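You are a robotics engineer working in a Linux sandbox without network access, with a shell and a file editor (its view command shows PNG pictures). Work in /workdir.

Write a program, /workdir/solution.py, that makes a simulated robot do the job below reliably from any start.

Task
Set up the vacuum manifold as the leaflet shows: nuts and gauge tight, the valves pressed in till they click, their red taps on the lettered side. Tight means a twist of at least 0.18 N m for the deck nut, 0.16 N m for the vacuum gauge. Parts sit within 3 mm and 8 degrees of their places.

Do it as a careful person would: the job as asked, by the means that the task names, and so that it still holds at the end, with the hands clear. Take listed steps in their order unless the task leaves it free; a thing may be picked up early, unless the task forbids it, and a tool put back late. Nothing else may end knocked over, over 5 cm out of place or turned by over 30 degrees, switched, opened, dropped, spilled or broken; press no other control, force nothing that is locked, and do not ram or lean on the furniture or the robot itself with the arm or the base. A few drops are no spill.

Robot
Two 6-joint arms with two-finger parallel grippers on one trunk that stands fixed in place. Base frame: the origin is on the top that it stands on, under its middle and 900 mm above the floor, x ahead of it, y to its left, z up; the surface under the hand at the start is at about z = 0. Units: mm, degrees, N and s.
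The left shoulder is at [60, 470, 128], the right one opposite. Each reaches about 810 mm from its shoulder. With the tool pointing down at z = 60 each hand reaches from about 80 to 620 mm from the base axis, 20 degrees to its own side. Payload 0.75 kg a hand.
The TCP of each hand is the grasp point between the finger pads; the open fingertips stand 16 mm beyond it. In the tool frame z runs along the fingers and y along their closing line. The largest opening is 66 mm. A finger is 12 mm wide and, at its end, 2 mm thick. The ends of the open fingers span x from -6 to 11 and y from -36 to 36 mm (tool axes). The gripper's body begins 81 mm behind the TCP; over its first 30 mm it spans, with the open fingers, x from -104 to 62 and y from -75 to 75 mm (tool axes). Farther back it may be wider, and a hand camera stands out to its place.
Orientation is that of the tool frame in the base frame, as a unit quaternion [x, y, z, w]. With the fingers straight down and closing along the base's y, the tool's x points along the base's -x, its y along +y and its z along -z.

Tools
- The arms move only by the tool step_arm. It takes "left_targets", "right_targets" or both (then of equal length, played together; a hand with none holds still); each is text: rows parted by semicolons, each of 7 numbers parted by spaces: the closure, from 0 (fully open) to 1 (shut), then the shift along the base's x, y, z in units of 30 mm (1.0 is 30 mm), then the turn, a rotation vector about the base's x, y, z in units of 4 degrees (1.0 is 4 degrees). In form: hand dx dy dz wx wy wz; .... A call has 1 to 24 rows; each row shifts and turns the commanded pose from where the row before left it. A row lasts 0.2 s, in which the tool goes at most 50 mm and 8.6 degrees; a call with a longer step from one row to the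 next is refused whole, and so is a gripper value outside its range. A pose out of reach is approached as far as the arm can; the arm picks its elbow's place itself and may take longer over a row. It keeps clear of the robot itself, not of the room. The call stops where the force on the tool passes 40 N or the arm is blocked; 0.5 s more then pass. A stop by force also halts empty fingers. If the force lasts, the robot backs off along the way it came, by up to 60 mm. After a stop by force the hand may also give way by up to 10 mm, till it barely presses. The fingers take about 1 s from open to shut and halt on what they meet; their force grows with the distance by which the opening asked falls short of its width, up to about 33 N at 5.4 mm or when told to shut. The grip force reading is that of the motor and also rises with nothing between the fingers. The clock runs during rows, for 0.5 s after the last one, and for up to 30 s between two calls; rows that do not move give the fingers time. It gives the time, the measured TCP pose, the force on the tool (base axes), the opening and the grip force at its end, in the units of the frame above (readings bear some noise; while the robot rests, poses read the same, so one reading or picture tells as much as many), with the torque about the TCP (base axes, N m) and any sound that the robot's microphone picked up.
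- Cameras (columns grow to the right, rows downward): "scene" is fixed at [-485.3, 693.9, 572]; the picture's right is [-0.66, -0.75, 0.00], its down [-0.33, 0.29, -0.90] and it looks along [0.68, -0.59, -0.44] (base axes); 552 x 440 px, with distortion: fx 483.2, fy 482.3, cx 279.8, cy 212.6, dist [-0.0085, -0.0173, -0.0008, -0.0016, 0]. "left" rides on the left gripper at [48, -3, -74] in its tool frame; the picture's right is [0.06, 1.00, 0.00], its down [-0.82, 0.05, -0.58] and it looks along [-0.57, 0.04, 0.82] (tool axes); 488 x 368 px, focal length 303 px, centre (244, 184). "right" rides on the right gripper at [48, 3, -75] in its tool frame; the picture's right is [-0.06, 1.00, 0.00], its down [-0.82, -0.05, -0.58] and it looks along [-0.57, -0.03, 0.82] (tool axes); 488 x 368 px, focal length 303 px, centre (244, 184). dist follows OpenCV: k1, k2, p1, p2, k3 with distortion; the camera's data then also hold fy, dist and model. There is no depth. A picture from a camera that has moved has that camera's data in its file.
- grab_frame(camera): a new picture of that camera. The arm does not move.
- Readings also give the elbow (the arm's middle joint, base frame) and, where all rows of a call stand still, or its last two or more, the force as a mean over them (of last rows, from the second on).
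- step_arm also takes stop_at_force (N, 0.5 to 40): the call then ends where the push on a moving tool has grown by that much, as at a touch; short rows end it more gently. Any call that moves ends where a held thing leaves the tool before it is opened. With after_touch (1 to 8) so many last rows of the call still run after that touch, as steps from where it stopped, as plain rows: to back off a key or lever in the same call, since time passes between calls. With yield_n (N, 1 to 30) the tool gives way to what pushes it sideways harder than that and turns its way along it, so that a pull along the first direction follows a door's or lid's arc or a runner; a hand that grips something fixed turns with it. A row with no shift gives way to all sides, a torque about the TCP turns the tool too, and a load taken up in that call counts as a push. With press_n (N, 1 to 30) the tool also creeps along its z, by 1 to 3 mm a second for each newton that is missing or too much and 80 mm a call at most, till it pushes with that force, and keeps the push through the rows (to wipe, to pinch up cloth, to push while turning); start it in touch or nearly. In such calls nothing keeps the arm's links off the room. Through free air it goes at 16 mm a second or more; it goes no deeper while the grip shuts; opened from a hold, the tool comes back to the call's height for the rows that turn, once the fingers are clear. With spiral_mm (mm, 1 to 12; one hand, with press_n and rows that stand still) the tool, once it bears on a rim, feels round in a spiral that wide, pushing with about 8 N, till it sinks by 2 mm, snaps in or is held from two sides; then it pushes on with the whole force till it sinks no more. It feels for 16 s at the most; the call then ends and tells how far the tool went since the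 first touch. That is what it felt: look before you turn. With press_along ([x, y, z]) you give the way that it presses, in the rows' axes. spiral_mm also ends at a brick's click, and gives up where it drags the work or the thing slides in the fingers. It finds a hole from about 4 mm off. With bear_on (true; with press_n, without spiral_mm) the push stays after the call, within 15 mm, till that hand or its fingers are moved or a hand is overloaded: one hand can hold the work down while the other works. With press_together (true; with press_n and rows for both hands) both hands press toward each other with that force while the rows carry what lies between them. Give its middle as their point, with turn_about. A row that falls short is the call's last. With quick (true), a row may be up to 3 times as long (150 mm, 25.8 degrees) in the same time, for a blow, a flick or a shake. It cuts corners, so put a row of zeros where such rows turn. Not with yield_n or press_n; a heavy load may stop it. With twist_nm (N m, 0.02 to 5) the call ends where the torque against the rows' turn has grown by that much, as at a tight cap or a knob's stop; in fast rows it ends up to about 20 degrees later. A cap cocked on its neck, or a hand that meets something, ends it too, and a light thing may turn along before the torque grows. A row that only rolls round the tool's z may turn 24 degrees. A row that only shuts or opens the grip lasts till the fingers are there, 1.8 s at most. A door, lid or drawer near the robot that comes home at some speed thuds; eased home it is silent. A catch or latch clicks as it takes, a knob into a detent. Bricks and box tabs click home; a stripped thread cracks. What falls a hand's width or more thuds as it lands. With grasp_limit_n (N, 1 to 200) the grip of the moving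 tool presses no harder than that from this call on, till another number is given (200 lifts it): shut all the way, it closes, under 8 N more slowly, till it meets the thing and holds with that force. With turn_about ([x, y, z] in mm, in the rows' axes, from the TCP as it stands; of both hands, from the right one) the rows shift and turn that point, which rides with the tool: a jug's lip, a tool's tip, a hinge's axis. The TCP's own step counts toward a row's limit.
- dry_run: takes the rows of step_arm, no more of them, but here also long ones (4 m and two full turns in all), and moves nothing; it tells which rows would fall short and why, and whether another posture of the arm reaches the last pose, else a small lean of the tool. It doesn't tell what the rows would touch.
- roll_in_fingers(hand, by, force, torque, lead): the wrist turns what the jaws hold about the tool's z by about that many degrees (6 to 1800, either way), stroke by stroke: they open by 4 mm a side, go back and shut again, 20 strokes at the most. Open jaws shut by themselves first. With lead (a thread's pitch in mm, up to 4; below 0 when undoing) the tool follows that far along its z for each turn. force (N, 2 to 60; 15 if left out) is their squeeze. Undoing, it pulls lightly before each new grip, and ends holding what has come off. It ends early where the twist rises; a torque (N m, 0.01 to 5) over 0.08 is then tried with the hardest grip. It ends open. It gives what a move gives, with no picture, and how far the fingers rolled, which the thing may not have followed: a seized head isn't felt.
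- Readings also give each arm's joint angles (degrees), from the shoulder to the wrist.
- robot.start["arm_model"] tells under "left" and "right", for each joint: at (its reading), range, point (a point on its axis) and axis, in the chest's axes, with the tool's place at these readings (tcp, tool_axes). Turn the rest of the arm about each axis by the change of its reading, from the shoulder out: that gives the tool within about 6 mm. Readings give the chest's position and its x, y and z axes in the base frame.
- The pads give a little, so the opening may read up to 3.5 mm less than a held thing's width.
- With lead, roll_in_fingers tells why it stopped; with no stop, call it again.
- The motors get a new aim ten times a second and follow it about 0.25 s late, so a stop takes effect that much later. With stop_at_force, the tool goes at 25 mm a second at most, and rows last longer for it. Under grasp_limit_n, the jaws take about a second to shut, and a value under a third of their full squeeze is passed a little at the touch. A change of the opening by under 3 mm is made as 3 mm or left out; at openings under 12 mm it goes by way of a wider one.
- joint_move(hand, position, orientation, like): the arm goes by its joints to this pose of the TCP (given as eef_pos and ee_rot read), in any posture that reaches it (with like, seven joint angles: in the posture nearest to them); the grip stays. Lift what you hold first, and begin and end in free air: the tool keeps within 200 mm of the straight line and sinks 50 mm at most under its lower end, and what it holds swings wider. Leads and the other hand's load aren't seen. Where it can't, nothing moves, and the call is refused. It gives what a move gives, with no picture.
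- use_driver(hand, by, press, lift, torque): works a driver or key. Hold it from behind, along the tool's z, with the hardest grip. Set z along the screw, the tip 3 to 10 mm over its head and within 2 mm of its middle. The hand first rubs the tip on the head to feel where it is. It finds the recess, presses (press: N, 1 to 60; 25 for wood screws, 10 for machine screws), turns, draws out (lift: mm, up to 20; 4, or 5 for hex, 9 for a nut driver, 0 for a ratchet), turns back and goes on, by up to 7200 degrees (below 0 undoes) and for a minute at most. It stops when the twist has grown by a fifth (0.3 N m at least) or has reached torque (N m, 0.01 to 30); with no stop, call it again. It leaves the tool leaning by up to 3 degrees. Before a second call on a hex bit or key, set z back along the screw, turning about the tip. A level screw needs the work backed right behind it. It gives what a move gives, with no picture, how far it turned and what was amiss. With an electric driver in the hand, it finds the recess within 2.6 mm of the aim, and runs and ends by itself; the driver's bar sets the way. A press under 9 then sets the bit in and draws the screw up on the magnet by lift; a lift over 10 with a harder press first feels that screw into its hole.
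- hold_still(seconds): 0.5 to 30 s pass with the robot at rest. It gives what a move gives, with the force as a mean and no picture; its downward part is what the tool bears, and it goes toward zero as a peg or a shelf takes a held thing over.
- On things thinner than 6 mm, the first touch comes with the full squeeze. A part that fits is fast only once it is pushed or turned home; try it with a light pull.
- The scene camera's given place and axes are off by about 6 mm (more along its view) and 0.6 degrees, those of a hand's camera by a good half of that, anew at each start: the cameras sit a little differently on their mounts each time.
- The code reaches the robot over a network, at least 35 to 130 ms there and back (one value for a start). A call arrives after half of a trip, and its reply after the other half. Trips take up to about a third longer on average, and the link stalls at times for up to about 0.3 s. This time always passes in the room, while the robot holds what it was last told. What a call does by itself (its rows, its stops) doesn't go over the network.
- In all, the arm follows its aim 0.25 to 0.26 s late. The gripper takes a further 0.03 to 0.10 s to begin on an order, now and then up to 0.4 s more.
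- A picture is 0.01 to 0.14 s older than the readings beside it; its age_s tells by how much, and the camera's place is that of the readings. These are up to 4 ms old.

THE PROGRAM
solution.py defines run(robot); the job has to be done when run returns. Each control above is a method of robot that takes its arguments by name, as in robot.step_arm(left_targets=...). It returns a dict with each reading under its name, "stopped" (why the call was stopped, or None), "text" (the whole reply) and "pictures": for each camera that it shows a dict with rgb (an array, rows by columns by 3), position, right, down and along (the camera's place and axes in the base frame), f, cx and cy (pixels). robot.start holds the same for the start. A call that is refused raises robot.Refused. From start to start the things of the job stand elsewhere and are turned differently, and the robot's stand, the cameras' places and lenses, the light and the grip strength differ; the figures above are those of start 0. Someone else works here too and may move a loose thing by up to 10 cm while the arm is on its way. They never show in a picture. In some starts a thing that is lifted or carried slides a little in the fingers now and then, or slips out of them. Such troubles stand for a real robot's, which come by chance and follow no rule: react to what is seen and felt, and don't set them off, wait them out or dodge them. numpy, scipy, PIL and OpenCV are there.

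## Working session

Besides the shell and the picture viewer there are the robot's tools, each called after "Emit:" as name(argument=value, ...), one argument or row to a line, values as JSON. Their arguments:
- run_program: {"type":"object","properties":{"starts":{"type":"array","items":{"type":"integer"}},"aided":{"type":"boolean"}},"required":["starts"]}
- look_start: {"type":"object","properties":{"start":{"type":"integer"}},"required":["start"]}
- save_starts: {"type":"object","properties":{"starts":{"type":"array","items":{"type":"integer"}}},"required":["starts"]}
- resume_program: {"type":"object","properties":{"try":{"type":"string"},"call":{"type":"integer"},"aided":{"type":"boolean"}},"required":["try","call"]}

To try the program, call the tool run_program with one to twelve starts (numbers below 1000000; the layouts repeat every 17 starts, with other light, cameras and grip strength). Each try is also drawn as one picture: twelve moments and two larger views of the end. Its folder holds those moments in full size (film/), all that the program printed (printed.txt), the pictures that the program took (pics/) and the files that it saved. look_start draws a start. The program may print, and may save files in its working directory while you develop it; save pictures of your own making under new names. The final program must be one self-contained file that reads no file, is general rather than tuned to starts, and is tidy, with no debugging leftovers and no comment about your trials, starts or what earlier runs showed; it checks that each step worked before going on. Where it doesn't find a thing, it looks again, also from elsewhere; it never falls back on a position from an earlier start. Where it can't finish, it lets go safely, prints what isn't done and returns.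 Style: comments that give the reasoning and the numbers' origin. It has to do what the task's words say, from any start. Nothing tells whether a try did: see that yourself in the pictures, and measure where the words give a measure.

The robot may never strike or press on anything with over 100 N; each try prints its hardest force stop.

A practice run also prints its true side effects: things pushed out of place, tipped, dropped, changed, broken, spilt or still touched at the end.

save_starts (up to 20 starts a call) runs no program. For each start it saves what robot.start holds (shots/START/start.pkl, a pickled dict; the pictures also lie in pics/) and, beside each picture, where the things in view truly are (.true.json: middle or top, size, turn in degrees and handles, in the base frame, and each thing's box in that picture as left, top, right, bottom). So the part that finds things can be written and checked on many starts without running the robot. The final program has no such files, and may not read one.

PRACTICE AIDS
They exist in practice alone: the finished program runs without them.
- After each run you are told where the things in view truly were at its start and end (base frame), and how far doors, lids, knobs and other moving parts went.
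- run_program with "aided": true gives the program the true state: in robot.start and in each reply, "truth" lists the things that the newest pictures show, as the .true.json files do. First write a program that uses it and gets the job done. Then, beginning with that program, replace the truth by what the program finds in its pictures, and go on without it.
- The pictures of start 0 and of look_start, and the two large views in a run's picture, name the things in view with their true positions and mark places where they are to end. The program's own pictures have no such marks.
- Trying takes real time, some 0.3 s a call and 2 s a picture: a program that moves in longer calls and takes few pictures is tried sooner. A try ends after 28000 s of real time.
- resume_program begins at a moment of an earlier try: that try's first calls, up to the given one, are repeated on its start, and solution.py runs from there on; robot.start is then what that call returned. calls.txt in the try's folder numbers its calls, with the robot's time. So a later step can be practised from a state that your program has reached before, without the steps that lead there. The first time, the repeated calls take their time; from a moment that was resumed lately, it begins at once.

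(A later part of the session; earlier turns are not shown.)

```bash
cd /workdir; cat src/e_arm.py
```

```text
# ---------------------------------------------------------------------------- the arms

JOINTS = [0, 1, 3, 4, 5, 6]                   # the third of the seven readings is a dummy
FULL_OPENING = 66.0
# Friction holds each joint back by this much (degrees) in the way that it last moved; measured
# from the readings of moves to and fro.
FRICTION_LAG = np.array([.14, .97, .52, .16, .28, .2])
# The arm is straight at an elbow reading of 11.  The command lies some 6 mm beyond the sagging
# arm, so moves keep 8 mm of stretch in hand and plans 20 mm.
ELBOW_MOVING, ELBOW_PLANNED = 30.0, 41.0

# What the hands keep off, as boxes in their frames, with room for the ways in which the robot may
# stand: the trunk, which leans back, the arms' feet, the leaflet, the shelf, and things under it.
FIXTURES = [(np.eye(4), np.array(corners, float)) for corners in (
    ((-45, -45, 0), (45, 45, 100)), ((-200, -25, 0), (5, 25, 250)), ((-200, -25, 0), (-30, 25, 700)),
    ((-50, 360, 0), (170, 580, 10)), ((-50, -580, 0), (170, -360, 10)),
    ((470, -900, 300), (900, 900, 360)), ((550, -900, 0), (900, 900, 300)),
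    ((475, -380, 0), (900, -230, 70)))]
FIXTURES.append((at(388, 90, 0, -6) @ frame(rotation_of([0, 20 * DEG, 0])), np.array([(0, -235, 0), (200, 240, 320)])))
# The robot keeps a hand about 90 mm from the axis of a shoulder: an octagon of four boxes.
FIXTURES += [(at(60, y, 0, yaw), np.array([(-88, -36, 0), (88, 36, 200)]))
             for y in (-470, 470) for yaw in (0, 45, 90, 135)]


def hand_points(opening):
    """Points on the fingers, the gripper's body, its camera and the wrist, in the tool frame."""
    fingers = np.vstack([finger_outline(opening, side)[:6] for side in (-1, 1)])
    body = [*product((-50, 0, 50), (-75, 0, 75), [-81]), *product((-104, 62), (-30, 30), (-81, -130))]
    wrist = list(product((-30, 30), (-30, 30), (-180, -230)))
    return np.vstack([fingers, (fingers[:-1] + fingers[1:]) / 2, body, (62, 0, -65), wrist])


def distance(points, boxes):
    """How far the nearest point is from these boxes; below zero inside one."""
    nearest = np.inf
    for pose, (low, high) in boxes:
        local = apply(inv(pose), points)
        out = np.maximum(low - local, local - high)
        inside = np.minimum(out[:, :2].max(1), 0) * (out[:, 2] < 0)
        nearest = min(nearest, (np.linalg.norm(np.maximum(out, 0), axis=1) + inside).min())
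    return nearest


class Linkage(Node):
    """An arm's joints.  Its states are each joint's offset and its give under gravity."""

    def __init__(self, world, model, chest):
        super().__init__(world)
        self.give_slot = world.new_states(6)
        self.offset, self.give = np.zeros(6), np.zeros(6)
        self.axes = np.array(model["axis"])[JOINTS]
        self.axes /= np.linalg.norm(self.axes, axis=1)[:, None]
        self.shoulder = np.array(model["point"][1]) + UP * chest[2]
        self.points = np.array(model["point"])[JOINTS] - model["point"][1]
        self.zero = self.angles = np.array(model["at"])[JOINTS]
        self.limits = np.array(model["range"])[JOINTS]
        self.tool = frame(Rotation.from_matrix(np.array(model["tool_axes"]).T).as_matrix(),
                          np.subtract(model["tcp"], model["point"][1]))
        # The task tells of errors of 2 to 6 degrees at the hand, which change with the load.
        self.parent = Node(world).put(None, frame(None, self.shoulder), spread((7, 7, 4), .4))
        self.loosen(np.full(6, 2.0))
        world.cov[self.give_slot, self.give_slot] = np.eye(6) * .5 ** 2

    def chain(self, angles):
        """From the shoulder: the tool's pose, the joints' axes and points on them."""
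        pose, axes, points = np.eye(4), [], []
        for axis, point, turn in zip(self.axes, self.points, (angles - self.zero) * DEG):
            axes.append(pose[:3, :3] @ axis)
            points.append(apply(pose, point))
            rotation = rotation_of(axis * turn)
            pose = pose @ frame(rotation, point - rotation @ point)
        return pose @ self.tool, np.array(axes), np.array(points)

    def load(self, angles):
        """Gravity's torque on each joint in N m, from rough masses of the links and the hand."""
        tool, axes, points = self.chain(angles)
        masses = ((.8, (points[1] + points[2]) / 2, 2), (.7, (points[2] + points[4]) / 2, 3),
                  (.4, points[4], 4), (.9, apply(tool, (0, 0, -110)), 6))
        torque = np.zeros(6)
        for mass, centre, joints in masses:
            lever = centre - points[:joints]
            torque[:joints] += mass * (axes[:joints, 1] * lever[:, 0] - axes[:joints, 0] * lever[:, 1])
        return torque * 9.81e-3

    def bent(self, angles):
        return angles + self.offset + self.give * self.load(angles)

    def read_pose(self, angles):
        """The tool's pose as the robot reads it at these angles."""
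        return frame(None, self.shoulder) @ self.chain(angles)[0]

    def pose(self, angles=None):
        return self.parent.pose() @ self.chain(self.bent(self.angles if angles is None else angles))[0]

    def jacobian(self):
        _, axes, points = self.chain(self.bent(self.angles))
        turns = adjoint(self.parent.pose()) @ np.c_[np.cross(points, axes), axes].T * DEG
        matrix = self.parent.jacobian()
        matrix[:, self.slot], matrix[:, self.give_slot] = turns, turns * self.load(self.angles)
        return matrix

    def nudge(self, change):
        self.offset, self.give = self.offset + change[self.slot], self.give + change[self.give_slot]

    def rates(self, angles):
        """The tool's shift and turn for a degree of each joint."""
        tool, axes, points = self.chain(angles)
        return np.c_[np.cross(axes, tool[:3, 3] - points), axes].T * DEG

    def solve(self, target, angles, pose_at):
        """The angles near these at which pose_at gives the target; None if there are none."""
        for _ in range(40):
            miss = gap(pose_at(angles), target)
            if np.abs(miss / spread(.01, .005)).max() < 1:
                return angles
            step = np.linalg.lstsq(self.rates(angles), miss, rcond=None)[0]
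            angles = angles + step / max(1, np.abs(step).max() / 20)
        return None


class Arm:
    """Moves a hand to true poses, and keeps the estimate in step with its readings."""

    def __init__(self, robot, world, side):
        self.robot, self.world, self.side = robot, world, side
        self.links = Linkage(world, robot.start["arm_model"][side], robot.start["chest position"])
        self.tool = Node(world).put(self.links, np.eye(4), self.UNMODELLED)
        self.closure, self.held, self.heard = 0.0, None, ""
        self.note(robot.start)
        self.last_view = self.top = self.links.angles
        self.commanded = self.links.read_pose(self.links.angles)[:3, :3]
        data = robot.start["pictures"][side]
        self.mount = inv(self.links.read_pose(self.links.angles)) @ self.camera_pose(data)
        self.camera = Node(world).put(self.tool, self.mount, spread((2, 2, 4), .35))
        self.fit_fingers(Picture(data))

    # What the joints' model leaves unexplained; it changes over about 100 mm of travel.
    UNMODELLED = spread(.7, .2)

    @staticmethod
    def camera_pose(data):
        axes = np.array([data["right"], data["down"], data["along"]]).T
        return frame(Rotation.from_matrix(axes).as_matrix(), data["position"])

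    def note(self, reply):
        """Take in a reply's readings; the TCP's is finer than the angles', so it refines them."""
        angles = np.array(reply[self.side + "_joint angles"])[JOINTS]
        rates = self.links.rates(angles)[:3]
        miss = reply[self.side + "_eef_pos"] - self.links.read_pose(angles)[:3, 3]
        self.links.angles = angles + rates.T @ np.linalg.solve(rates @ rates.T + np.eye(3), miss)
        self.opening = reply[self.side + "_gripper_width"]
        self.reply = reply
        self.heard += reply["text"].partition("heard:")[2].partition("\n")[0]

    def fit_fingers(self, picture):
        """The fingers are fixed to the tool, so their outline tells where the camera sits."""
        self.tool.shape = finger_shape(self.opening)
        self.calibrated = bool(self.world.match(picture, self.camera, [self.tool], .7))
        self.tool.shape = None

    def pose(self):
        return self.tool.pose()

    def outline(self):
        """Points on the hand and on what it holds, in the tool frame."""
        load = self.held.stack() if self.held else []
        return np.vstack([hand_points(self.opening)] + [apply(inv(self.pose()) @ part.pose(), part.shape.rows[::4, :3])
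                                                        for part in load])

    def photo(self):
        """A new picture.  The unmodelled error fades with the way gone since the last one."""
        data = self.robot.grab_frame(camera=self.side)["pictures"][self.side]
        way = gap(self.links.read_pose(self.last_view), self.links.read_pose(self.links.angles))
        kept = .97 * np.exp(-np.square(way / spread(100, 25)).sum())
        self.last_view = self.links.angles
        self.tool.local = exp(kept * gap(np.eye(4), self.tool.local))
        self.world.cov[self.tool.slot] *= kept
        self.world.cov[:, self.tool.slot] *= kept
        self.tool.loosen(self.UNMODELLED * np.sqrt(1 - kept ** 2))
        picture = Picture(data)
        if not self.calibrated:
            self.fit_fingers(picture)
        picture.mask_fingers(inv(self.camera.local), self.opening)
        return picture

    def angles_for(self, target, near=None):
        """The readings at which the tool is truly at the target, or None out of reach."""
        links = self.links
        angles = links.solve(target @ inv(self.tool.local), links.angles if near is None else near,
                             links.pose)
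        if angles is None or angles[2] < ELBOW_MOVING or (angles < links.limits[:, 0] + 2).any() \
                or (angles > links.limits[:, 1] - 2).any():
            return None
        return angles

    def send(self, steps, **options):
        """Play these shifts and turns as rows; False if a wanted stop ended them."""
        for first in range(0, len(steps), 24):
            rows = steps[first:first + 24]
            text = ";".join(" ".join(f"{v:.5f}" for v in (self.closure, *row / spread(30, 4)))
                            for row in rows)
            self.note(self.robot.step_arm(**{self.side + "_targets": text}, **options))
            for row in rows:
                self.commanded = rotation_of(row[3:]) @ self.commanded
            stopped, short = self.reply["stopped"], "out of reach" in self.reply["text"]
            if stopped or short:
                self.commanded = self.links.read_pose(self.links.angles)[:3, :3]
            if self.held and self.opening < .6 * self.held.hold.width:
                raise Trouble(f"the {self.held.name} slipped out of the fingers")
            if short or stopped and not options:
                raise Trouble(f"the {self.side} arm did not get there: {stopped or 'out of reach'}")
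            if stopped:
                return False
        return True

    def play(self, commands, **options):
        """Lead the command through these joint angles."""
        steps, last = [], self.links.read_pose(self.links.angles)
        for command in commands:
            pose = self.links.read_pose(command)
            step, last = gap(last, pose), pose
            parts = int(max(np.linalg.norm(step[:3]) / 48, np.linalg.norm(step[3:]) / DEG / 8.4)) + 1
            steps += [step / parts] * parts
        return self.send(steps, **options)

    def follow(self, path, **options):
        """Go through these joint angles, each command leading its joint by the friction's lag.

        The lead is taken back at the end, or else the joints would creep on.
        """
        angles, commands, run, lag = self.links.angles, [], np.zeros(6), np.zeros(6)
        for ahead in path:
            turn = ahead - angles
            run = np.where(run * turn >= 0, run + turn, turn)
            lag = np.where(np.abs(run) > .04, FRICTION_LAG * np.sign(run), lag)
            commands.append(ahead + lag)
            angles = ahead
        return self.play(commands + [commands[-1], angles], **options)

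    def line(self, targets, step):
        """Joint angles along straight lines through true poses, at most step mm apart."""
        pose, path = self.pose(), [self.links.angles]
        for target in targets:
            way = gap(pose, target)
            rows = max(np.linalg.norm(way[:3]) / step, np.linalg.norm(way[3:]) / DEG / 7)
            for share in np.linspace(0, 1, int(rows + .99) + 1)[1:]:
                between = frame(rotation_of(way[3:] * share) @ pose[:3, :3], pose[:3, 3] + way[:3] * share)
                path.append(self.angles_for(between, path[-1]))
                if path[-1] is None:
                    raise Trouble(f"the {self.side} arm cannot reach {between[:3, 3].round()}")
            pose = target
        return path[1:] or path

    def move(self, *targets, step=35.0, **options):
        return self.follow(self.line(targets, step), **options)

    def glide(self, target, step=2.5, **options):
        """Go on towards a pose with no lead, as the joints are sliding that way already."""
        return self.play(self.line([target], step), **options)

    def approach(self, target, point=(0, 0, 15), aside=4.0):
        """Come down onto a pose with a point of the tool on its mark to about 0.7 mm.

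        Small moves to and fro vanish in the friction.  So the way is a slant on which the waist
        slides too, in stages that each make up for most of the miss; the rest of it is noise.
        Returns False if something holds the hand up.
        """
        side = np.cross(UP, target[:3, 3] - self.links.shoulder)
        slant = 20 * UP + aside * side / np.linalg.norm(side)
        mark = frame(None, slant) @ target @ at(*point)
        self.move(mark @ inv(at(*point)))
        self.top = self.links.angles
        for share in (.6, .33, .13, 0):
            pose = self.pose() @ at(*point)
            miss = gap(pose, mark) * np.repeat([.75, .5], 3)
            ahead = frame(None, share * slant) @ target @ at(*point)
            aim = frame(rotation_of(miss[3:]) @ pose[:3, :3], pose[:3, 3] + miss[:3] + gap(mark, ahead)[:3])
            self.glide(aim @ inv(at(*point)))
            mark = ahead
            if share < .6 and gap(mark, self.pose() @ at(*point))[2] > 7:     # friction may take the first
                return False
        return True

    def relax(self):
        """Take back the lag that the joints built up in an approach, so that they stay put."""
        turn = self.links.angles - self.top
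        self.play([self.links.angles - np.clip(turn, -FRICTION_LAG, FRICTION_LAG)])

    def press(self, force):
        """Push straight down, and ease off again, or the soft arm would lunge when let go.

        Under a load from below the hand swings outwards; a lead of one in eight cancels the side force.
        """
        inward = (self.links.shoulder - self.pose()[:3, 3]) * (1, 1, 0)
        turn = self.links.read_pose(self.links.angles)[:3, :3] @ self.pose()[:3, :3].T
        way = turn @ (.125 * inward / np.linalg.norm(inward) - UP)
        for push, rows in ((force, 10), (1, 6)):
            self.send([np.zeros(6)] * rows, press_n=push, press_along=way.tolist())

    def roll(self, angle, step=23.0, **options):
        """Turn the last joint alone, clockwise from above.

        That takes the commanded axis of the tool; the measured one sags by a degree or two.
        """
        rows = int(abs(angle) / step) + 1
        return self.send([np.r_[0, 0, 0, self.commanded[:, 2] * angle * DEG / rows]] * rows, **options)

    def rolled(self):
        """How far the last joint stands clockwise from the middle of its range."""
        return self.links.angles[5] * np.sign(self.links.axes[5] @ self.links.tool[:3, 2])

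    def posture_for(self, target):
        """The readings for a pose with the elbow up and the wrist unflipped, or None."""
        x, y, _ = apply(target, (0, 0, -200)) - self.links.shoulder     # the wrist is 200 mm back
        waist = self.links.axes[0, 2] * np.arctan2(y, x) / DEG
        angles = self.angles_for(target, np.array([waist, 0, 70, 0, 90, 0]))
        return angles if angles is not None and angles[2] > ELBOW_PLANNED else None

    def raised(self, pose, height):
        """A pose lifted to this height, and drawn towards the shoulder for reach and room."""
        inward = (self.links.shoulder - pose[:3, 3]) * (1, 1, 0)
        best, most, points = None, -np.inf, self.outline()
        for share in np.arange(0, .3, .03):
            lifted = frame(None, UP * max(height - pose[2, 3], 0) + share * inward) @ pose
            room = min(distance(apply(lifted, points), FIXTURES), 15)
            if room > most and self.posture_for(lifted) is not None:
                best, most = lifted, room
        if best is None:
            raise Trouble(f"the {self.side} arm cannot reach {pose[:3, 3].round()}")
        return best

    def travel(self, target, height):
        """Rise to this height, swing over the target by the joints, and sink onto it."""
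        start, end = self.raised(self.pose(), height), self.raised(target, height)
        first, last = self.posture_for(start), self.posture_for(end)
        way = [start]
        for share in np.linspace(0, 1, 2 + int(np.abs(last - first).max() / 20))[1:-1]:
            between = self.links.pose(first + share * (last - first)) @ self.tool.local
            way.append(self.raised(between, min(start[2, 3], end[2, 3])))
        self.move(*way, end, target)

    def set_opening(self, opening, **options):
        self.closure = float(np.clip(1 - opening / FULL_OPENING, 0, 1))
        self.play([self.links.angles], **options)
```

```bash
cd /workdir; cat dev/full.py dev/dbg.py dev/v.py dev/show.py dev/sum.py dev/build.py dev/edit.py; ls; ls tries 2>/dev/null | tail -5
```

```text
import sys; sys.path.insert(0,'/workdir/dev')
from dbg import *
def run(robot):
    sys.stdout=open('log.txt','w',buffering=1)
    drive(robot)
import core
from core import *
np.set_printoptions(precision=2,suppress=True,linewidth=200)
def overlay(world,pic,cam,sc=2,parts=None):
    im=cv2.resize(np.clip(pic.rgb*1.2,0,255).astype(np.uint8)[:,:,::-1],None,fx=sc,fy=sc,interpolation=cv2.INTER_CUBIC)
    for part,(P,uv,n,k) in world.sightings(pic,cam,parts or world.parts()).items():
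        off=pic.search(uv,n,k,3)[0]
        for p,o in zip(uv,np.abs(off).min(1)): cv2.circle(im,tuple(((p+.5)*sc*16-8).astype(int).tolist()),6*sc,(0,255,0) if o<.9 else (0,255,255) if o<2 else (0,0,255),-1,cv2.LINE_AA,4)
    return im[::-1,::-1].copy()
def ps(T): return '(%.1f %.1f %.1f yaw %.1f tilt %.1f)'%(*T[:3,3],yaw_of(T),tilt_of(T))
def cs(c): return ' '.join('%s:%d/%d'%(p.name,v[1],v[0]) for p,v in c.items())
def grid(ims,cols):
    ims=list(ims)
    while len(ims)%cols: ims.append(np.zeros_like(ims[0]))
    return np.vstack([np.hstack(ims[i:i+cols]) for i in range(0,len(ims),cols)])
import pickle,time,os,sys,traceback
class Tap:
    """robot wrapper: counts and logs calls"""
    def __init__(s,robot,n=0): s.r=robot;s.start=robot.start;s.Refused=robot.Refused;s.n=n;s.log=[('start',{},robot.start)];s.verbose=False
    def __getattr__(s,name):
        def call(**kw):
            r=getattr(s.r,name)(**kw);s.n+=1;s.log.append((name,kw,r));return r
        return call
    def dump(s): pickle.dump(s.log,open('log.pkl','wb'))
class Replay:
    Refused=RuntimeError
    def __init__(s,f): s.log=pickle.load(open(f,'rb'));s.start=s.log[0][2];s.n=0
    def __getattr__(s,name):
        def call(**kw):
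            s.n+=1;assert s.log[s.n][0]==name,(s.n,name,s.log[s.n][0]);return s.log[s.n][2]
        return call
def walk(b,rp):
    """yield (arm,picture) for each logged hand picture"""
    while rp.n+1<len(rp.log):
        name,kw,r=rp.log[rp.n+1]
        if name=='grab_frame' and kw['camera']!='scene':
            arm=getattr(b,kw['camera']);yield arm,arm.photo()
        else:
            rp.n+=1
            if 'left_eef_pos' in r: b.left.note(r);b.right.note(r)
def survey(b):
    for arm,views,want in((b.right,((250,-160,260,90),(250,-260,260,90),(250,-350,260,90)),[b.trough,b.funnel_rack,b.gauge,*b.nuts]),(b.left,((190,130,260,0),(250,330,230,-90),(260,380,220,0),(320,440,220,90)),[b.base,b.deck,b.rack])):
        for v in views:
            arm.travel(pointing(*v),220);pic,c=b.look(arm)
            for th in want:
                if not th.known: b.find(th,arm,pic)
def freeze(b,name):
    t=b.robot;b.robot=b.left.robot=b.right.robot=None;tr=b.troubles;b.troubles=None
    pickle.dump((t.n,b),open(name+'.pkl','wb'));print('== state',name,'call',t.n)
    b.robot=b.left.robot=b.right.robot=t;b.troubles=tr
def thaw(robot,path):
    n,b=pickle.load(open('/workdir/runs/'+path+'.pkl','rb'));t=Tap(robot,n);b.robot=b.left.robot=b.right.robot=t
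    for p in b.world.nodes:
        f=getattr(core,p.name.replace('manifold ','').replace('waste ','').split(' ')[0]+'_shape',None)
        if f and 'rack' not in p.name: p.shape=f()
    b.troubles=(Trouble,robot.Refused,np.linalg.LinAlgError)
    if not hasattr(b,'failed_grips'):
        b.failed_grips=Counter();b.left.calibrated=b.right.calibrated=True
        for p in b.world.nodes:
            p.seats={};p.source=None
            if p.hold: p.hold=Hold(*p.hold)
        for r,d in b.racked.items():
            for p,l in d.items(): p.seats[r]=l
    for a in (b.left,b.right):
        if not hasattr(a,'heard'): a.heard=''
        if not hasattr(a,'top'): a.top=a.links.angles
        if not hasattr(a,'commanded'): a.commanded=a.links.read_pose(a.links.angles)[:3,:3]
    return t,b
def see(b,arm,tag=''):
    pic,c=b.look(arm);cv2.imwrite(f'o{b.robot.n:03d}{tag}.png',overlay(b.world,pic,arm.camera));print(b.robot.n,tag,cs(c));return pic,c
def st(arm,T=None,tag=''):
    r=arm.reply;h=arm.side
    print(arm.robot.n,tag,'t%.0f'%r['time'],'err' if T is not None else 'at',gap(T,arm.pose())/spread(1,1) if T is not None else ps(arm.pose()),'F',np.array(r[h+'_wrist_force']),'w',r[h+'_gripper_width'],r[h+'_gripper_force'],r['stopped'] or '',r.get('sound') or '')
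def extra(r): print('   >',' | '.join(l for l in r['text'].split('\n') if not l.startswith(('left_','right_','time','chest','truth'))))
def _trace(s,miss,turn): print('      settle',miss,turn)

# ---- instrumentation for the whole job
def short(t): return (t or '').replace('the force on the tool','F').replace(' (left hand)','').replace(' (right hand)','').split(';')[0].replace('stopped in row','row').replace('changed by as much as was asked','')[:60]
def instrument(level=1):
    if getattr(core,'_instr',0): return
    core._instr=1
    def wrap_(cls,name,after=None,before=None):
        f=getattr(cls,name)
        def g(self,*a,**k):
            if before: before(self,*a,**k)
            r=f(self,*a,**k)
            if after: after(self,r,*a,**k)
            return r
        setattr(cls,name,g)
    def head(arm): return '%d t%.0f %s'%(arm.robot.n,arm.reply['time'],arm.side[0])
    def save(b,pic,arm,tag=''): cv2.imwrite(f'o{b.robot.n:04d}{tag}.jpg',overlay(b.world,pic,arm.camera))
    def a_look(b,r,arm,*a):
        save(b,r[0],arm);print(head(arm),'look',' '.join('%s:%.2f/%d'%(t.name,sc,sum(v[0] for v in c.values())) for t in r[1] for sc,c in [b.world.agreement(r[0],arm.camera,[p for p in t.stack() if p is not (a[1:] or [0])[0]])]).replace('manifold ','').replace('waste ','').replace('funnel ','f').replace('valve ','v').replace('column ','c').replace('nut ','n'))
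    wrap_(core.Bench,'look',a_look)
    def a_find(b,r,th,arm,pic):
        if r: save(b,pic,arm,'f')
        print(head(arm),'find',th.name,ps(th.pose()) if r else 'NO')
    wrap_(core.Bench,'find',a_find)
    def a_hold(b,r,arm):
        pic=r[0];p=arm.held;sc,c=b.world.agreement(pic,arm.camera,[p]);save(b,pic,arm,'h')
        print(head(arm),'hold' if r[1] else 'hold NOT',cs(c),'%.2f'%sc,'in tool',p.local[:3,3],'tilt %.1f'%tilt_of(p.local),'w',arm.opening)
    wrap_(core.Hands,'see_hold',a_hold)
    def a_send(arm,r,steps,**o):
        q=arm.reply;snd=[l for l in q['text'].split('\n') if not l.startswith(('left_','right_','time','chest','truth','stopped','left joints','right joints'))]
        if q['stopped'] or any(k in o for k in('press_n','twist_nm','stop_at_force')) or q.get('sound'):
            print(head(arm),' '.join(f'{k[:6]}={v:.3g}' for k,v in o.items() if k!='press_along'),'tips',apply(arm.pose(),(0,0,17)),'F',np.array(q[arm.side+'_wrist_force']),'Tz',q[arm.side+'_wrist_torque'][2],'j6 %.0f'%arm.rolled(),'w',arm.opening,short(q['stopped']),' | '.join(snd)[:160])
    wrap_(core.Arm,'send',a_send)
    def a_lower(b,r,arm,place,force): print(head(arm),'lower -> height %.1f'%r,'miss',gap(place,arm.held.pose())[:2])
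    wrap_(core.Hands,'lower',a_lower)
    def a_appr(arm,r,target,point=(0,0,15),*a,**k): print(head(arm),'approach miss',gap(target@at(*point),arm.pose()@at(*point))/spread(1,1))
    wrap_(core.Arm,'approach',a_appr)
    wrap_(core.Hands,'pick',lambda b,r,arm,p:print(head(arm),'PICKED',p.name,'w',arm.opening,'heading %.0f'%heading(arm.pose()),'lean %.0f'%tilt_of(arm.pose())))
    wrap_(core.Arm,'photo',lambda arm,pic:setattr(core,'_pic',pic))
    def a_seated(b,r,arm,goal):
        sc,c=b.world.agreement(core._pic,arm.camera,[goal.part])
        save(b,core._pic,arm,'s');print(head(arm),'SEAT',cs(c),'%.2f'%sc,r,'base',ps(b.base.pose()))
    wrap_(core.Hands,'misfit',a_seated)
    def say(*a):
        e=sys.exc_info()[2]
        print(*a,*(['BACKOFF',' > '.join('%s:%d'%(f.name,f.lineno) for f in traceback.extract_tb(e) if f.name not in('g','drive'))] if e else []))
    core.print=say
    f0=core.World.match
    def match(w,pic,cam,stack,*a,**k):
        r=f0(w,pic,cam,stack,*a,**k)
        if sys._getframe(1).f_code.co_name=='update' and not r and k.get('rounds')==2: print('   no match',stack[0].root().name,'%.2f'%w.agreement(pic,cam,stack)[0])
        return r
    core.World.match=match
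    wrap_(core.Hands,'set_down',before=lambda b,arm,spot:print(head(arm),'set down at',ps(spot)))
def drive(robot,state=None,first=None,last=None):
    instrument();import shutil;shutil.copy('/workdir/dev/core.py','core_used.py')
    if state: t,b=thaw(robot,state)
    else: t=Tap(robot);b=Job(t)
    steps=b.steps();names=[n for n,_ in steps]
    try:
        for name,step in steps[names.index(first) if first else 0:names.index(last)+1 if last else None]:
            print('=====',name)
            if not b.insist(name,step): print('TROUBLE gave up');b.stop();break
            freeze(b,name.replace(' ',''))
    except Exception as e:
        print('TROUBLE',e);print(' > '.join('%s:%d'%(f.name,f.lineno) for f in traceback.extract_tb(e.__traceback__) if f.name not in('g','drive')))
    finally: t.dump();sys.stdout.flush()
    return t,b
def rel(b,part,other):
    J=World.relative(part,other);return np.sqrt(np.diag(J@b.world.cov@J.T))/spread(1,1)
# v.py cols scale run/name ... : montage of overlays
import sys,cv2,numpy as np,glob
cols=int(sys.argv[1]);sc=float(sys.argv[2]);ims=[];run=None
for a in sys.argv[3:]:
    if 'start' in a: run=a;continue
    if a[0]=='p': f=glob.glob(f'/workdir/runs/{run}/pics/{int(a[1:]):03d}_*.png')[0];im=cv2.resize(cv2.imread(f)[::-1,::-1],None,fx=2,fy=2,interpolation=cv2.INTER_CUBIC)
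    else:
        n=int(a.rstrip('hfs'));im=cv2.imread(f'/workdir/runs/{run}/o{n:04d}{a[len(str(n)):]}.jpg')
    im=cv2.resize(im,None,fx=sc,fy=sc,interpolation=cv2.INTER_AREA);cv2.putText(im,run[-8:]+' '+a,(5,18),0,.6,(0,255,255),2);ims.append(im)
while len(ims)%cols: ims.append(ims[0]*0)
cv2.imwrite('/workdir/dev/m.png',np.vstack([np.hstack(ims[i:i+cols]) for i in range(0,len(ims),cols)]))
import pickle,sys,numpy as np
log=pickle.load(open('/workdir/runs/'+sys.argv[1]+'/log.pkl','rb'));side=sys.argv[4] if len(sys.argv)>4 else 'left'
for i in range(int(sys.argv[2]),min(int(sys.argv[3])+1,len(log))):
    n,kw,r=log[i]
    rows=kw.get(side+'_targets')
    s=''
    if rows:
        R=np.array([[float(v) for v in x.split()] for x in rows.split(';')]);s='%d rows c%.2f d %s w %s'%(len(R),R[0,0],(R[:,1:4].sum(0)*30).round(1),(R[:,4:].sum(0)*4).round(1))
    print(i,n,s,{k:v for k,v in kw.items() if 'targets' not in k and k!='press_along'},'->','t',r.get('time'),r.get(side+'_eef_pos'),r.get(side+'_wrist_force'),r.get(side+'_gripper_width'),(r.get('stopped') or '')[:50],[l for l in r['text'].split('\n') if 'heard' in l or 'press' in l])
import sys,re,glob
for d in sorted(glob.glob('/workdir/runs/'+sys.argv[1]+'*')):
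    out=[];name=None;t=t0=0;c={}
    def flush():
        if name: out.append('%s %ds%s'%(name,t-t0,''.join(' %s%d'%kv for kv in c.items())))
    for l in open(d+'/log.txt'):
        m=re.match(r'\d+ t(\d+)',l)
        if m: t=int(m[1])
        if l.startswith('====='): flush();name=l[6:].strip().replace('funnel ','f').replace('valve ','v').replace('column ','c').replace('nut ','n');t0=t;c={}
        for k,pat in (('L',' lower -> '),('NF',' NO\n'),('H','hold NOT'),('M','no match'),('T','twist_'),('B','BACKOFF'),('!','TROUBLE')):
            if pat in l: c[k]=c.get(k,0)+1
    flush();print(d.split('/')[-1],'| '.join(out).replace(' L1|','|'))
import glob,sys
src=''.join(open(f).read() for f in sorted(glob.glob('/workdir/src/*.py')))
open('/workdir/dev/core.py','w').write(src.rstrip()+'\n')
if len(sys.argv)>1: open('/workdir/solution.py','w').write(src.rstrip()+'\n')
def edit(p,*pairs):
    p='/workdir/'+p;s=open(p).read()
    for a,b in pairs:
        assert s.count(a)==1,(p,a,s.count(a))
        s=s.replace(a,b)
    open(p,'w').write(s)
def between(p,a,b,new):
    p='/workdir/'+p;s=open(p).read();i=s.index(a);j=s.index(b,i) if b else len(s)
    open(p,'w').write(s[:i]+new+s[j:])
cases
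dev
pics
runs
shots
solution.py
src
src_bak38
start0
```

```bash
cd /workdir; grep -n "===== column 4" -A48 runs/041_start56/log.txt | cut -c1-200; python dev/show.py 041_start56 868 882 | cut -c1-220
```

```text
384:===== column 4
385-848 t1222 l look vrack:0.94/214
386-850 t1223 l look vrack:0.86/219
387-855 t1229 l approach miss [-0.54 -0.29 -1.16  0.02  0.27  0.25]
388-856 t1231 l stop_a=12 tips [361.05 500.88  28.82] F [ 0.9 -1.6  4.6] Tz -0.01 j6 4 w 31.6  stops so far: 2, the hardest at 46 N
389-858 t1233 l PICKED column 4 w 12.4 heading 7 lean 1
390-860 t1234 l hold column 4:57/78 0.77 in tool [ 4.    0.06 38.27] tilt 1.1 w 12.4
391-862 t1239 l hold column 4:67/78 0.89 in tool [ 3.92  0.04 38.09] tilt 0.8 w 12.4
392-863 t1239 l look base:0.74/939 c4:0.90/77 vrack:0.85/45
393-865 t1240 l hold column 4:61/78 0.77 in tool [ 4.09  0.01 38.08] tilt 1.1 w 12.4
394-870 t1247 l approach miss [-0.03 -0.38  1.15 -0.67 -0.19  0.  ]
395-871 t1249 l stop_a=6 tips [174.17 226.95 114.19] F [-1.1  0.2 -1.7] Tz -0.06 j6 -81 w 12.4 row 8: F  stops so far: 2, the hardest at 46 N
396-871 t1249 l lower -> height -0.7 miss [-0.29 -0.07]
397-872 t1249 l hold column 4:66/80 0.85 in tool [ 4.63 -0.04 37.74] tilt 1.7 w 12.4
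398-873 t1252 l press_=3 tips [174.37 227.36 114.04] F [-0.8  1.1  0.5] Tz -0.03 j6 -81 w 12.4  stops so far: 2, the hardest at 46 N
399-874 t1254 l press_=1 tips [174.37 227.36 113.94] F [0.  1.6 5.7] Tz 0.02 j6 -81 w 12.4  stops so far: 2, the hardest at 46 N
400-877 t1256 l look base:0.75/974
401-880 t1260 l look base:0.68/1215 vrack:0.58/49
402-883 t1263 l look base:0.66/1347 vrack:0.96/42
403-column 4: the column 4 does not show at its place BACKOFF insist:1673 > lay:1587 > confirm:1565 > misfit:1494
404-886 t1271 l look base:0.73/1275
405-886 t1271 l find column 4 NO
406-888 t1276 l look base:0.68/974
407-888 t1276 l find column 4 NO
408-890 t1283 l look base:0.76/1243
409-890 t1283 l find column 4 NO
410-893 t1294 l look base:0.77/1311 vrack:0.91/141
411-893 t1294 l find column 4 NO
412-897 t1308 l look base:0.75/1338
413-897 t1308 l find column 4 NO
414-899 t1314 l look base:0.71/1426 frack:0.94/57
415-899 t1314 l find column 4 NO
416-901 t1320 l look vrack:0.98/151
417-901 t1320 l find column 4 NO
418-903 t1325 l look vrack:0.96/229
419-903 t1325 l find column 4 NO
420-905 t1328 l look vrack:0.99/174 base:0.62/156
421-905 t1328 l find column 4 NO
422-907 t1333 l look base:0.69/1427
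423-907 t1333 l find column 4 NO
424-909 t1339 l look base:0.72/1292 frack:0.87/314
425-909 t1339 l find column 4 NO
426-911 t1344 l look base:0.75/1265 frack:0.61/46
427-911 t1344 l find column 4 NO
428-916 t1356 r look base:0.77/1543 vrack:0.86/57
429-916 t1356 r find column 4 NO
430-918 t1360 r look base:0.72/1065 vrack:0.93/59
431-918 t1360 r find column 4 NO
432-920 t1363 r look base:0.72/879 frack:0.84/537
868 step_arm 4 rows c1.00 d [-2.8 -0.6 -7.4] w [-0. -0.  0.] {} -> t 1244.8 [167.6, 223.7, 151.5] [1.8, -1.8, 2.5] 12.4  []
869 step_arm 3 rows c1.00 d [-0.8 -0.5 -5.1] w [ 0.1 -0.  -0. ] {} -> t 1246.0 [166.7, 222.7, 148.3] [0.5, 0.8, 3.8] 12.4  []
870 step_arm 2 rows c1.00 d [-0.6  0.1 -4.3] w [ 0.3  0.1 -0. ] {} -> t 1246.9 [166.0, 222.9, 144.7] [0.4, -0.4, 3.4] 12.4  []
871 step_arm 9 rows c1.00 d [  0.1  -0.  -21.7] w [ 0.7  0.2 -0. ] {'stop_at_force': 6} -> t 1249.1 [165.8, 222.8, 131.3] [-1.1, 0.2, -1.7] 12.4 stopped in row 8 (left hand): the force on the too []
872 grab_frame  {'camera': 'left'} -> t None None None None  []
873 step_arm 10 rows c1.00 d [0. 0. 0.] w [0. 0. 0.] {'press_n': 3} -> t 1252.0 [165.8, 223.1, 131.1] [-0.8, 1.1, 0.5] 12.4  []
874 step_arm 6 rows c1.00 d [0. 0. 0.] w [0. 0. 0.] {'press_n': 1} -> t 1253.8 [165.8, 223.1, 131.0] [0.0, 1.6, 5.7] 12.4  []
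875 step_arm 1 rows c0.61 d [0. 0. 0.] w [0. 0. 0.] {} -> t 1254.7 [165.7, 222.9, 130.5] [-0.4, -1.6, 3.8] 26.3  []
876 step_arm 6 rows c0.61 d [ 0.1 -0.1 44.9] w [ 0.  -0.   0.1] {} -> t 1256.5 [165.3, 223.2, 171.3] [-2.4, 5.5, -3.7] 26.3  []
877 grab_frame  {'camera': 'left'} -> t None None None None  []
878 step_arm 1 rows c0.00 d [0. 0. 0.] w [0. 0. 0.] {} -> t 1258.6 [165.4, 223.0, 171.6] [-1.6, 2.8, -1.6] 66.0  []
879 step_arm 3 rows c0.00 d [-14.6  -4.6  29.9] w [-0.1  0.1  0. ] {} -> t 1259.7 [152.3, 218.2, 201.7] [1.4, -0.8, -0.8] 66.0  []
880 grab_frame  {'camera': 'left'} -> t None None None None  []
881 step_arm 1 rows c0.00 d [0. 0. 0.] w [0. 0. 0.] {} -> t 1262.2 [152.3, 218.1, 201.8] [0.6, -0.8, 0.2] 66.0  []
882 step_arm 3 rows c0.00 d [-14.7  -4.6  30. ] w [-0.1  0.1  0. ] {} -> t 1263.3 [136.8, 214.9, 229.6] [-1.1, 0.0, -1.9] 66.0  ['heard: thud, thud']
```

```bash
cd /workdir; python dev/v.py 3 0.55 041_start56 p863 p871 p874 p877 p880 p883 2>&1 | tail -1; ls runs/041_start56/pics | awk -F_ '$1>850 && $1<895' | grep png | tr '\n' ' '
```

```text
IndexError: list index out of range
853_left.png 856_left.png 857_left.png 859_left.png 866_left.png 871_left.png 874_left.png 876_left.png 886_left.png 888_left.png 889_left.png 891_left.png 
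```

```bash
cd /workdir; python dev/v.py 3 0.55 041_start56 865h 872h 877 880 883 860h
```

```text
(no output)
```

View /workdir/dev/m.png

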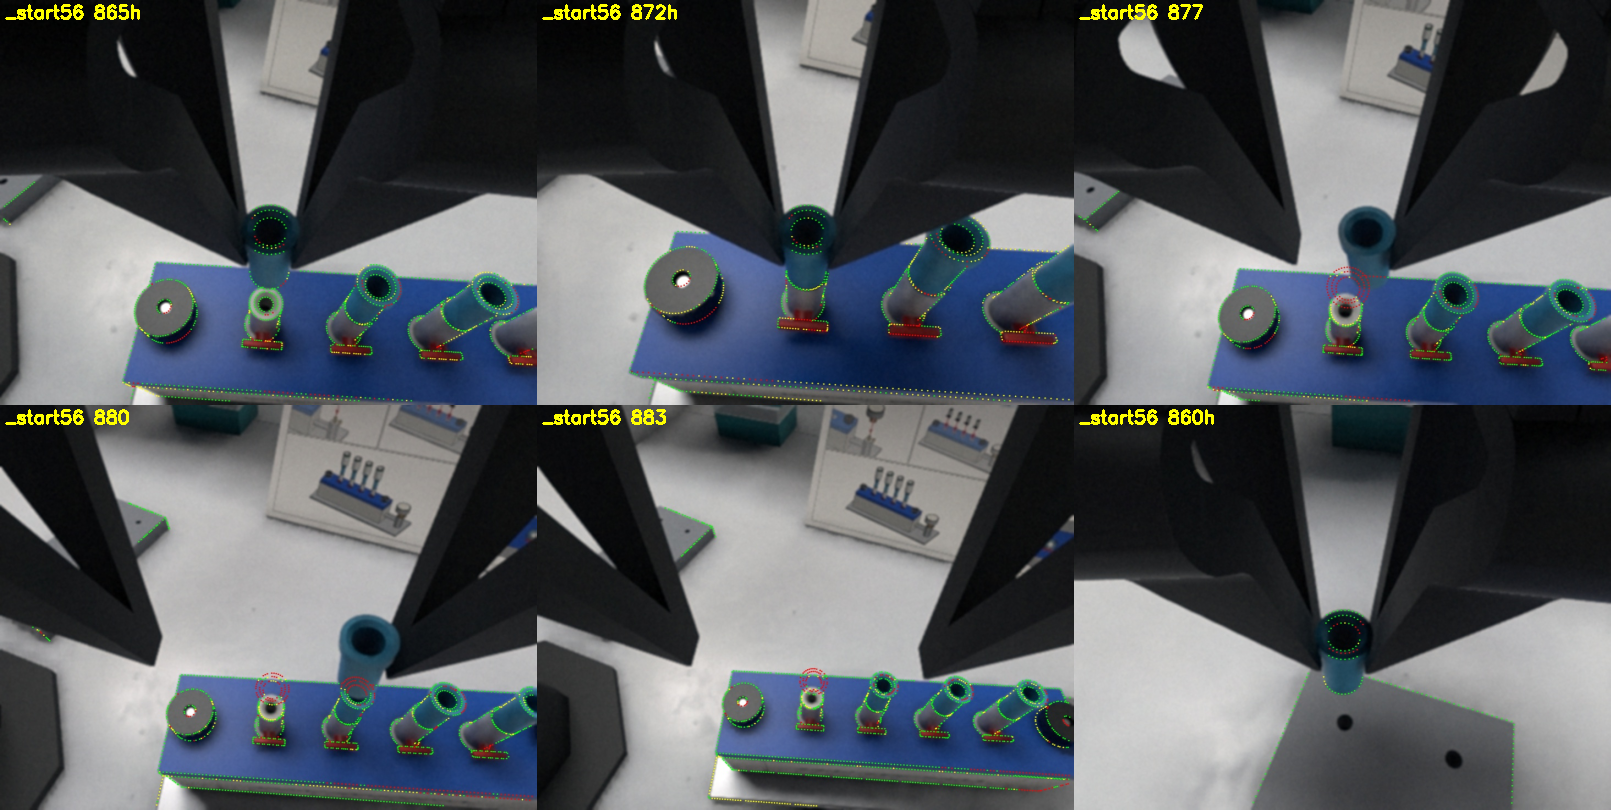

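```bash
cd /workdir; for d in runs/041_start{47,49,55,58}; do echo $d; awk '/===== waste trough/{f=1} /===== deck/{f=0} f' $d/log.txt | grep -v "approach miss" | grep -E "lower|hold|SEAT|stop_a=6" | tail -n +5 | cut -c1-170 | head -24; done
```

```text
runs/041_start47
65 t134 l hold waste trough:166/203 0.70 in tool [13.35  0.54 42.61] tilt 20.3 w 11.0
67 t140 l hold waste trough:165/204 0.71 in tool [13.41  0.57 42.41] tilt 20.2 w 11.0
69 t142 l hold waste trough:160/204 0.72 in tool [13.4   0.54 42.37] tilt 20.2 w 11.0
80 t157 l stop_a=6 tips [216.49 165.96  84.4 ] F [-0.8  0.8 -2.4] Tz -0.13 j6 -93 w 11.4 row 5: F  
81 t158 l stop_a=6 tips [216.01 166.75  84.38] F [ 1.   1.3 -0.2] Tz -0.09 j6 -93 w 11.4 row 4: F  
81 t158 l lower -> height 41.9 miss [-0.82  1.27]
84 t162 l hold waste trough:172/204 0.77 in tool [13.41  1.29 42.24] tilt 20.2 w 11.2
86 t163 l hold waste trough:162/204 0.72 in tool [13.42  1.36 42.31] tilt 20.3 w 11.2
92 t172 l stop_a=6 tips [218.   164.42  88.76] F [-0.8  1.7 -2.6] Tz -0.15 j6 -93 w 11.2 row 3: F  
93 t173 l stop_a=6 tips [218.11 164.39  88.57] F [-0.3  2.3 -1.9] Tz -0.17 j6 -93 w 11.2 row 4: F  
93 t173 l lower -> height 46.1 miss [0.23 0.59]
96 t177 l hold waste trough:177/205 0.76 in tool [13.19  1.02 42.22] tilt 19.8 w 11.0
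98 t178 l hold waste trough:173/205 0.77 in tool [13.25  0.93 42.23] tilt 19.9 w 11.0
104 t190 l stop_a=6 tips [217.57 162.54  42.42] F [ 0.5  0.3 -0.7] Tz -0.09 j6 -96 w 11.2 row 23: F  
104 t190 l lower -> height 0.1 miss [ 0.43 -1.01]
105 t190 l hold NOT waste trough:66/133 0.27 in tool [13.25  0.93 42.23] tilt 19.9 w 11.2
108 t195 l SEAT waste trough:291/394 0.80 [-0.02  0.55  0.27  1.47  0.02 -0.04] base (218.2 135.7 0.0 yaw -80.2 tilt 0.1)
runs/041_start49
44 t97 l stop_a=6 tips [190.36 151.27  48.61] F [-0.1  0.  -1. ] Tz -0.11 j6 -113 w 11.3 row 4: F  
44 t97 l lower -> height 6.5 miss [-0.03  0.24]
47 t100 l hold waste trough:186/234 0.76 in tool [14.9  -0.36 46.08] tilt 20.4 w 11.3
53 t108 l stop_a=6 tips [192.42 149.4   94.46] F [ 0.3  3.9 -3. ] Tz -0.16 j6 -109 w 11.3 row 4: F  
54 t109 l stop_a=6 tips [192.39 150.94  94.71] F [-0.5  6.6 -2.6] Tz -0.1 j6 -109 w 11.3 row 4: F  
54 t109 l lower -> height 48.2 miss [0.91 1.67]
57 t112 l hold waste trough:192/235 0.72 in tool [14.43 -0.32 46.09] tilt 19.7 w 11.3
63 t120 l stop_a=6 tips [193.29 150.25  94.39] F [-1.2  4.2 -1.3] Tz -0.09 j6 -109 w 11.3 row 4: F  
64 t121 l stop_a=6 tips [193.67 149.38  94.29] F [-0.2  2.3 -1.4] Tz -0.15 j6 -109 w 11.3 row 5: F  
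64 t121 l lower -> height 47.9 miss [ 1.55 -0.47]
67 t124 l hold waste trough:188/239 0.72 in tool [13.96  0.04 47.42] tilt 19.7 w 11.3
69 t126 l hold waste trough:198/242 0.84 in tool [13.96  0.22 48.12] tilt 20.0 w 11.3
75 t134 l stop_a=6 tips [191.58 152.49  94.01] F [ 0.4  2.7 -2.5] Tz -0.06 j6 -109 w 11.3 row 4: F  
76 t135 l stop_a=6 tips [191.45 153.6   94.04] F [-0.1  4.1 -2.1] Tz -0.1 j6 -109 w 11.3 row 4: F  
76 t135 l lower -> height 45.9 miss [0.27 1.15]
79 t138 l hold waste trough:191/239 0.80 in tool [13.78  0.52 48.12] tilt 19.8 w 11.3
81 t140 l hold waste trough:189/238 0.78 in tool [13.84  0.59 48.08] tilt 19.8 w 11.3
92 t153 l stop_a=6 tips [191.38 149.19  93.94] F [-0.3  2.9 -1.3] Tz -0.14 j6 -109 w 11.3 row 4: F  
93 t154 l stop_a=6 tips [190.98 149.95  94.35] F [-1.   3.2 -2.6] Tz -0.08 j6 -109 w 11.3 row 4: F  
93 t154 l lower -> height 46.3 miss [0.1  1.15]
96 t158 l hold waste trough:198/237 0.88 in tool [13.74  0.89 48.1 ] tilt 19.8 w 11.3
98 t159 l hold waste trough:189/237 0.85 in tool [13.76  0.89 48.11] tilt 19.8 w 11.3
104 t166 l stop_a=6 tips [192.49 149.09  97.06] F [ 0.5  3.4 -1.9] Tz -0.1 j6 -109 w 11.3 row 3: F  
105 t168 l stop_a=6 tips [191.86 151.09  96.9 ] F [-0.6  6.7 -1.7] Tz -0.09 j6 -109 w 11.3 row 5: F  
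runs/041_start55
43 t89 l stop_a=6 tips [222.54 191.54  89.7 ] F [-0.6  2.1 -2. ] Tz -0.12 j6 -95 w 10.9 row 4: F  
43 t89 l lower -> height 46.0 miss [-0.02  0.8 ]
46 t92 l hold waste trough:196/208 0.97 in tool [13.02 -0.36 43.76] tilt 19.3 w 10.9
48 t94 l hold waste trough:194/208 0.95 in tool [13.02 -0.37 43.72] tilt 19.4 w 10.9
59 t108 l stop_a=6 tips [222.86 187.66  86.  ] F [-0.1  3.3 -1.9] Tz -0.06 j6 -95 w 11.3 row 6: F  
60 t110 l stop_a=6 tips [222.76 187.51  85.39] F [-0.2  2.2 -1. ] Tz -0.14 j6 -95 w 11.3 row 5: F  
60 t110 l lower -> height 41.8 miss [ 0.17 -1.58]
63 t113 l hold waste trough:199/209 0.96 in tool [13.   -0.97 43.64] tilt 19.3 w 11.3
65 t115 l hold waste trough:188/209 0.93 in tool [12.97 -1.08 43.66] tilt 19.3 w 11.3
76 t129 l stop_a=6 tips [220.81 189.    86.26] F [-0.2  3.9 -1.1] Tz -0.04 j6 -95 w 11.3 row 6: F  
77 t131 l stop_a=6 tips [220.6  189.43  86.18] F [-0.6  2.4 -1.3] Tz -0.13 j6 -95 w 11.3 row 4: F  
77 t131 l lower -> height 42.7 miss [-0.61 -0.17]
80 t134 l hold waste trough:195/209 0.96 in tool [12.97 -1.14 43.61] tilt 19.3 w 11.3
82 t136 l hold waste trough:189/209 0.93 in tool [12.93 -1.13 43.66] tilt 19.3 w 11.3
88 t144 l stop_a=6 tips [224.7  190.06  89.93] F [-0.7  2.4 -0.6] Tz -0.14 j6 -94 w 11.3 row 3: F  
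89 t146 l stop_a=6 tips [224.12 189.92  89.77] F [ 0.4  2.1 -1.3] Tz -0.07 j6 -94 w 11.3 row 4: F  
89 t146 l lower -> height 46.3 miss [0.23 0.29]
92 t149 l hold waste trough:195/209 0.95 in tool [12.96 -0.93 43.56] tilt 19.3 w 11.3
94 t150 l hold waste trough:199/209 0.97 in tool [12.92 -0.87 43.56] tilt 19.3 w 11.3
100 t162 l stop_a=6 tips [221.27 191.02  44.32] F [-0.3  1.8 -1.2] Tz -0.11 j6 -98 w 11.3 row 22: F  
100 t162 l lower -> height 0.9 miss [0.42 0.78]
101 t162 l hold waste trough:79/98 0.84 in tool [12.7  -0.86 43.67] tilt 19.1 w 11.3
104 t165 l SEAT waste trough:359/398 0.91 [-0.8  -0.33  0.11  0.43 -0.19 -0.02] base (224.4 160.3 0.1 yaw -80.1 tilt 0.0)
runs/041_start58
60 t120 l hold waste trough:221/270 0.71 in tool [13.14  1.17 52.03] tilt 19.8 w 11.2
62 t126 l hold waste trough:232/303 0.77 in tool [15.07  1.07 54.22] tilt 21.2 w 11.2
64 t128 l hold waste trough:242/300 0.75 in tool [15.87  1.04 53.3 ] tilt 23.9 w 11.2
70 t136 l stop_a=6 tips [232.96 134.13  98.82] F [-0.2  3.5 -2. ] Tz -0.1 j6 -90 w 11.2 row 5: F  
71 t137 l stop_a=6 tips [232.95 134.36  98.63] F [-1.1  5.  -1.6] Tz -0.14 j6 -90 w 11.2 row 4: F  
71 t137 l lower -> height 44.9 miss [-0.72  0.39]
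74 t140 l hold waste trough:233/305 0.77 in tool [13.89  0.82 54.14] tilt 19.7 w 11.2
76 t142 l hold waste trough:212/303 0.72 in tool [14.66  0.77 53.48] tilt 22.5 w 11.2
87 t155 l stop_a=6 tips [234.16 134.52 101.26] F [-2.9  5.6 -2.5] Tz -0.1 j6 -88 w 11.0 row 4: F  
88 t157 l stop_a=6 tips [233.92 134.54 100.74] F [-0.7  2.7 -2.4] Tz -0.12 j6 -88 w 11.0 row 5: F  
88 t157 l lower -> height 47.3 miss [-1.29  1.34]
91 t160 l hold waste trough:229/316 0.72 in tool [13.95  0.64 55.93] tilt 20.7 w 11.0
93 t162 l hold waste trough:244/315 0.77 in tool [14.    0.62 56.19] tilt 20.8 w 11.0
99 t170 l stop_a=6 tips [233.9  134.99  98.47] F [-1.   4.4 -3.5] Tz -0.08 j6 -86 w 11.0 row 5: F  
100 t171 l stop_a=6 tips [233.77 134.79  98.26] F [ 0.6  0.4 -0.7] Tz -0.08 j6 -86 w 11.0 row 5: F  
100 t171 l lower -> height 42.6 miss [-1.36  0.77]
103 t174 l hold waste trough:200/289 0.69 in tool [ 8.93  0.35 56.58] tilt 13.1 w 11.0
105 t176 l hold waste trough:200/280 0.72 in tool [ 8.97  0.35 56.59] tilt 12.9 w 11.0
116 t193 l stop_a=6 tips [232.03 135.91  54.99] F [ 0.2  0.  -3.3] Tz -0.1 j6 -80 w 11.0 row 22: F  
116 t193 l lower -> height 0.3 miss [0.22 0.34]
117 t193 l hold waste trough:122/133 0.87 in tool [ 7.82  0.39 57.6 ] tilt 10.6 w 11.0
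120 t196 l SEAT waste trough:355/456 0.79 [-1.17 -1.5   0.29 -0.66  0.06  0.03] base (233.5 105.3 0.1 yaw -89.7 tilt 0.1)
```

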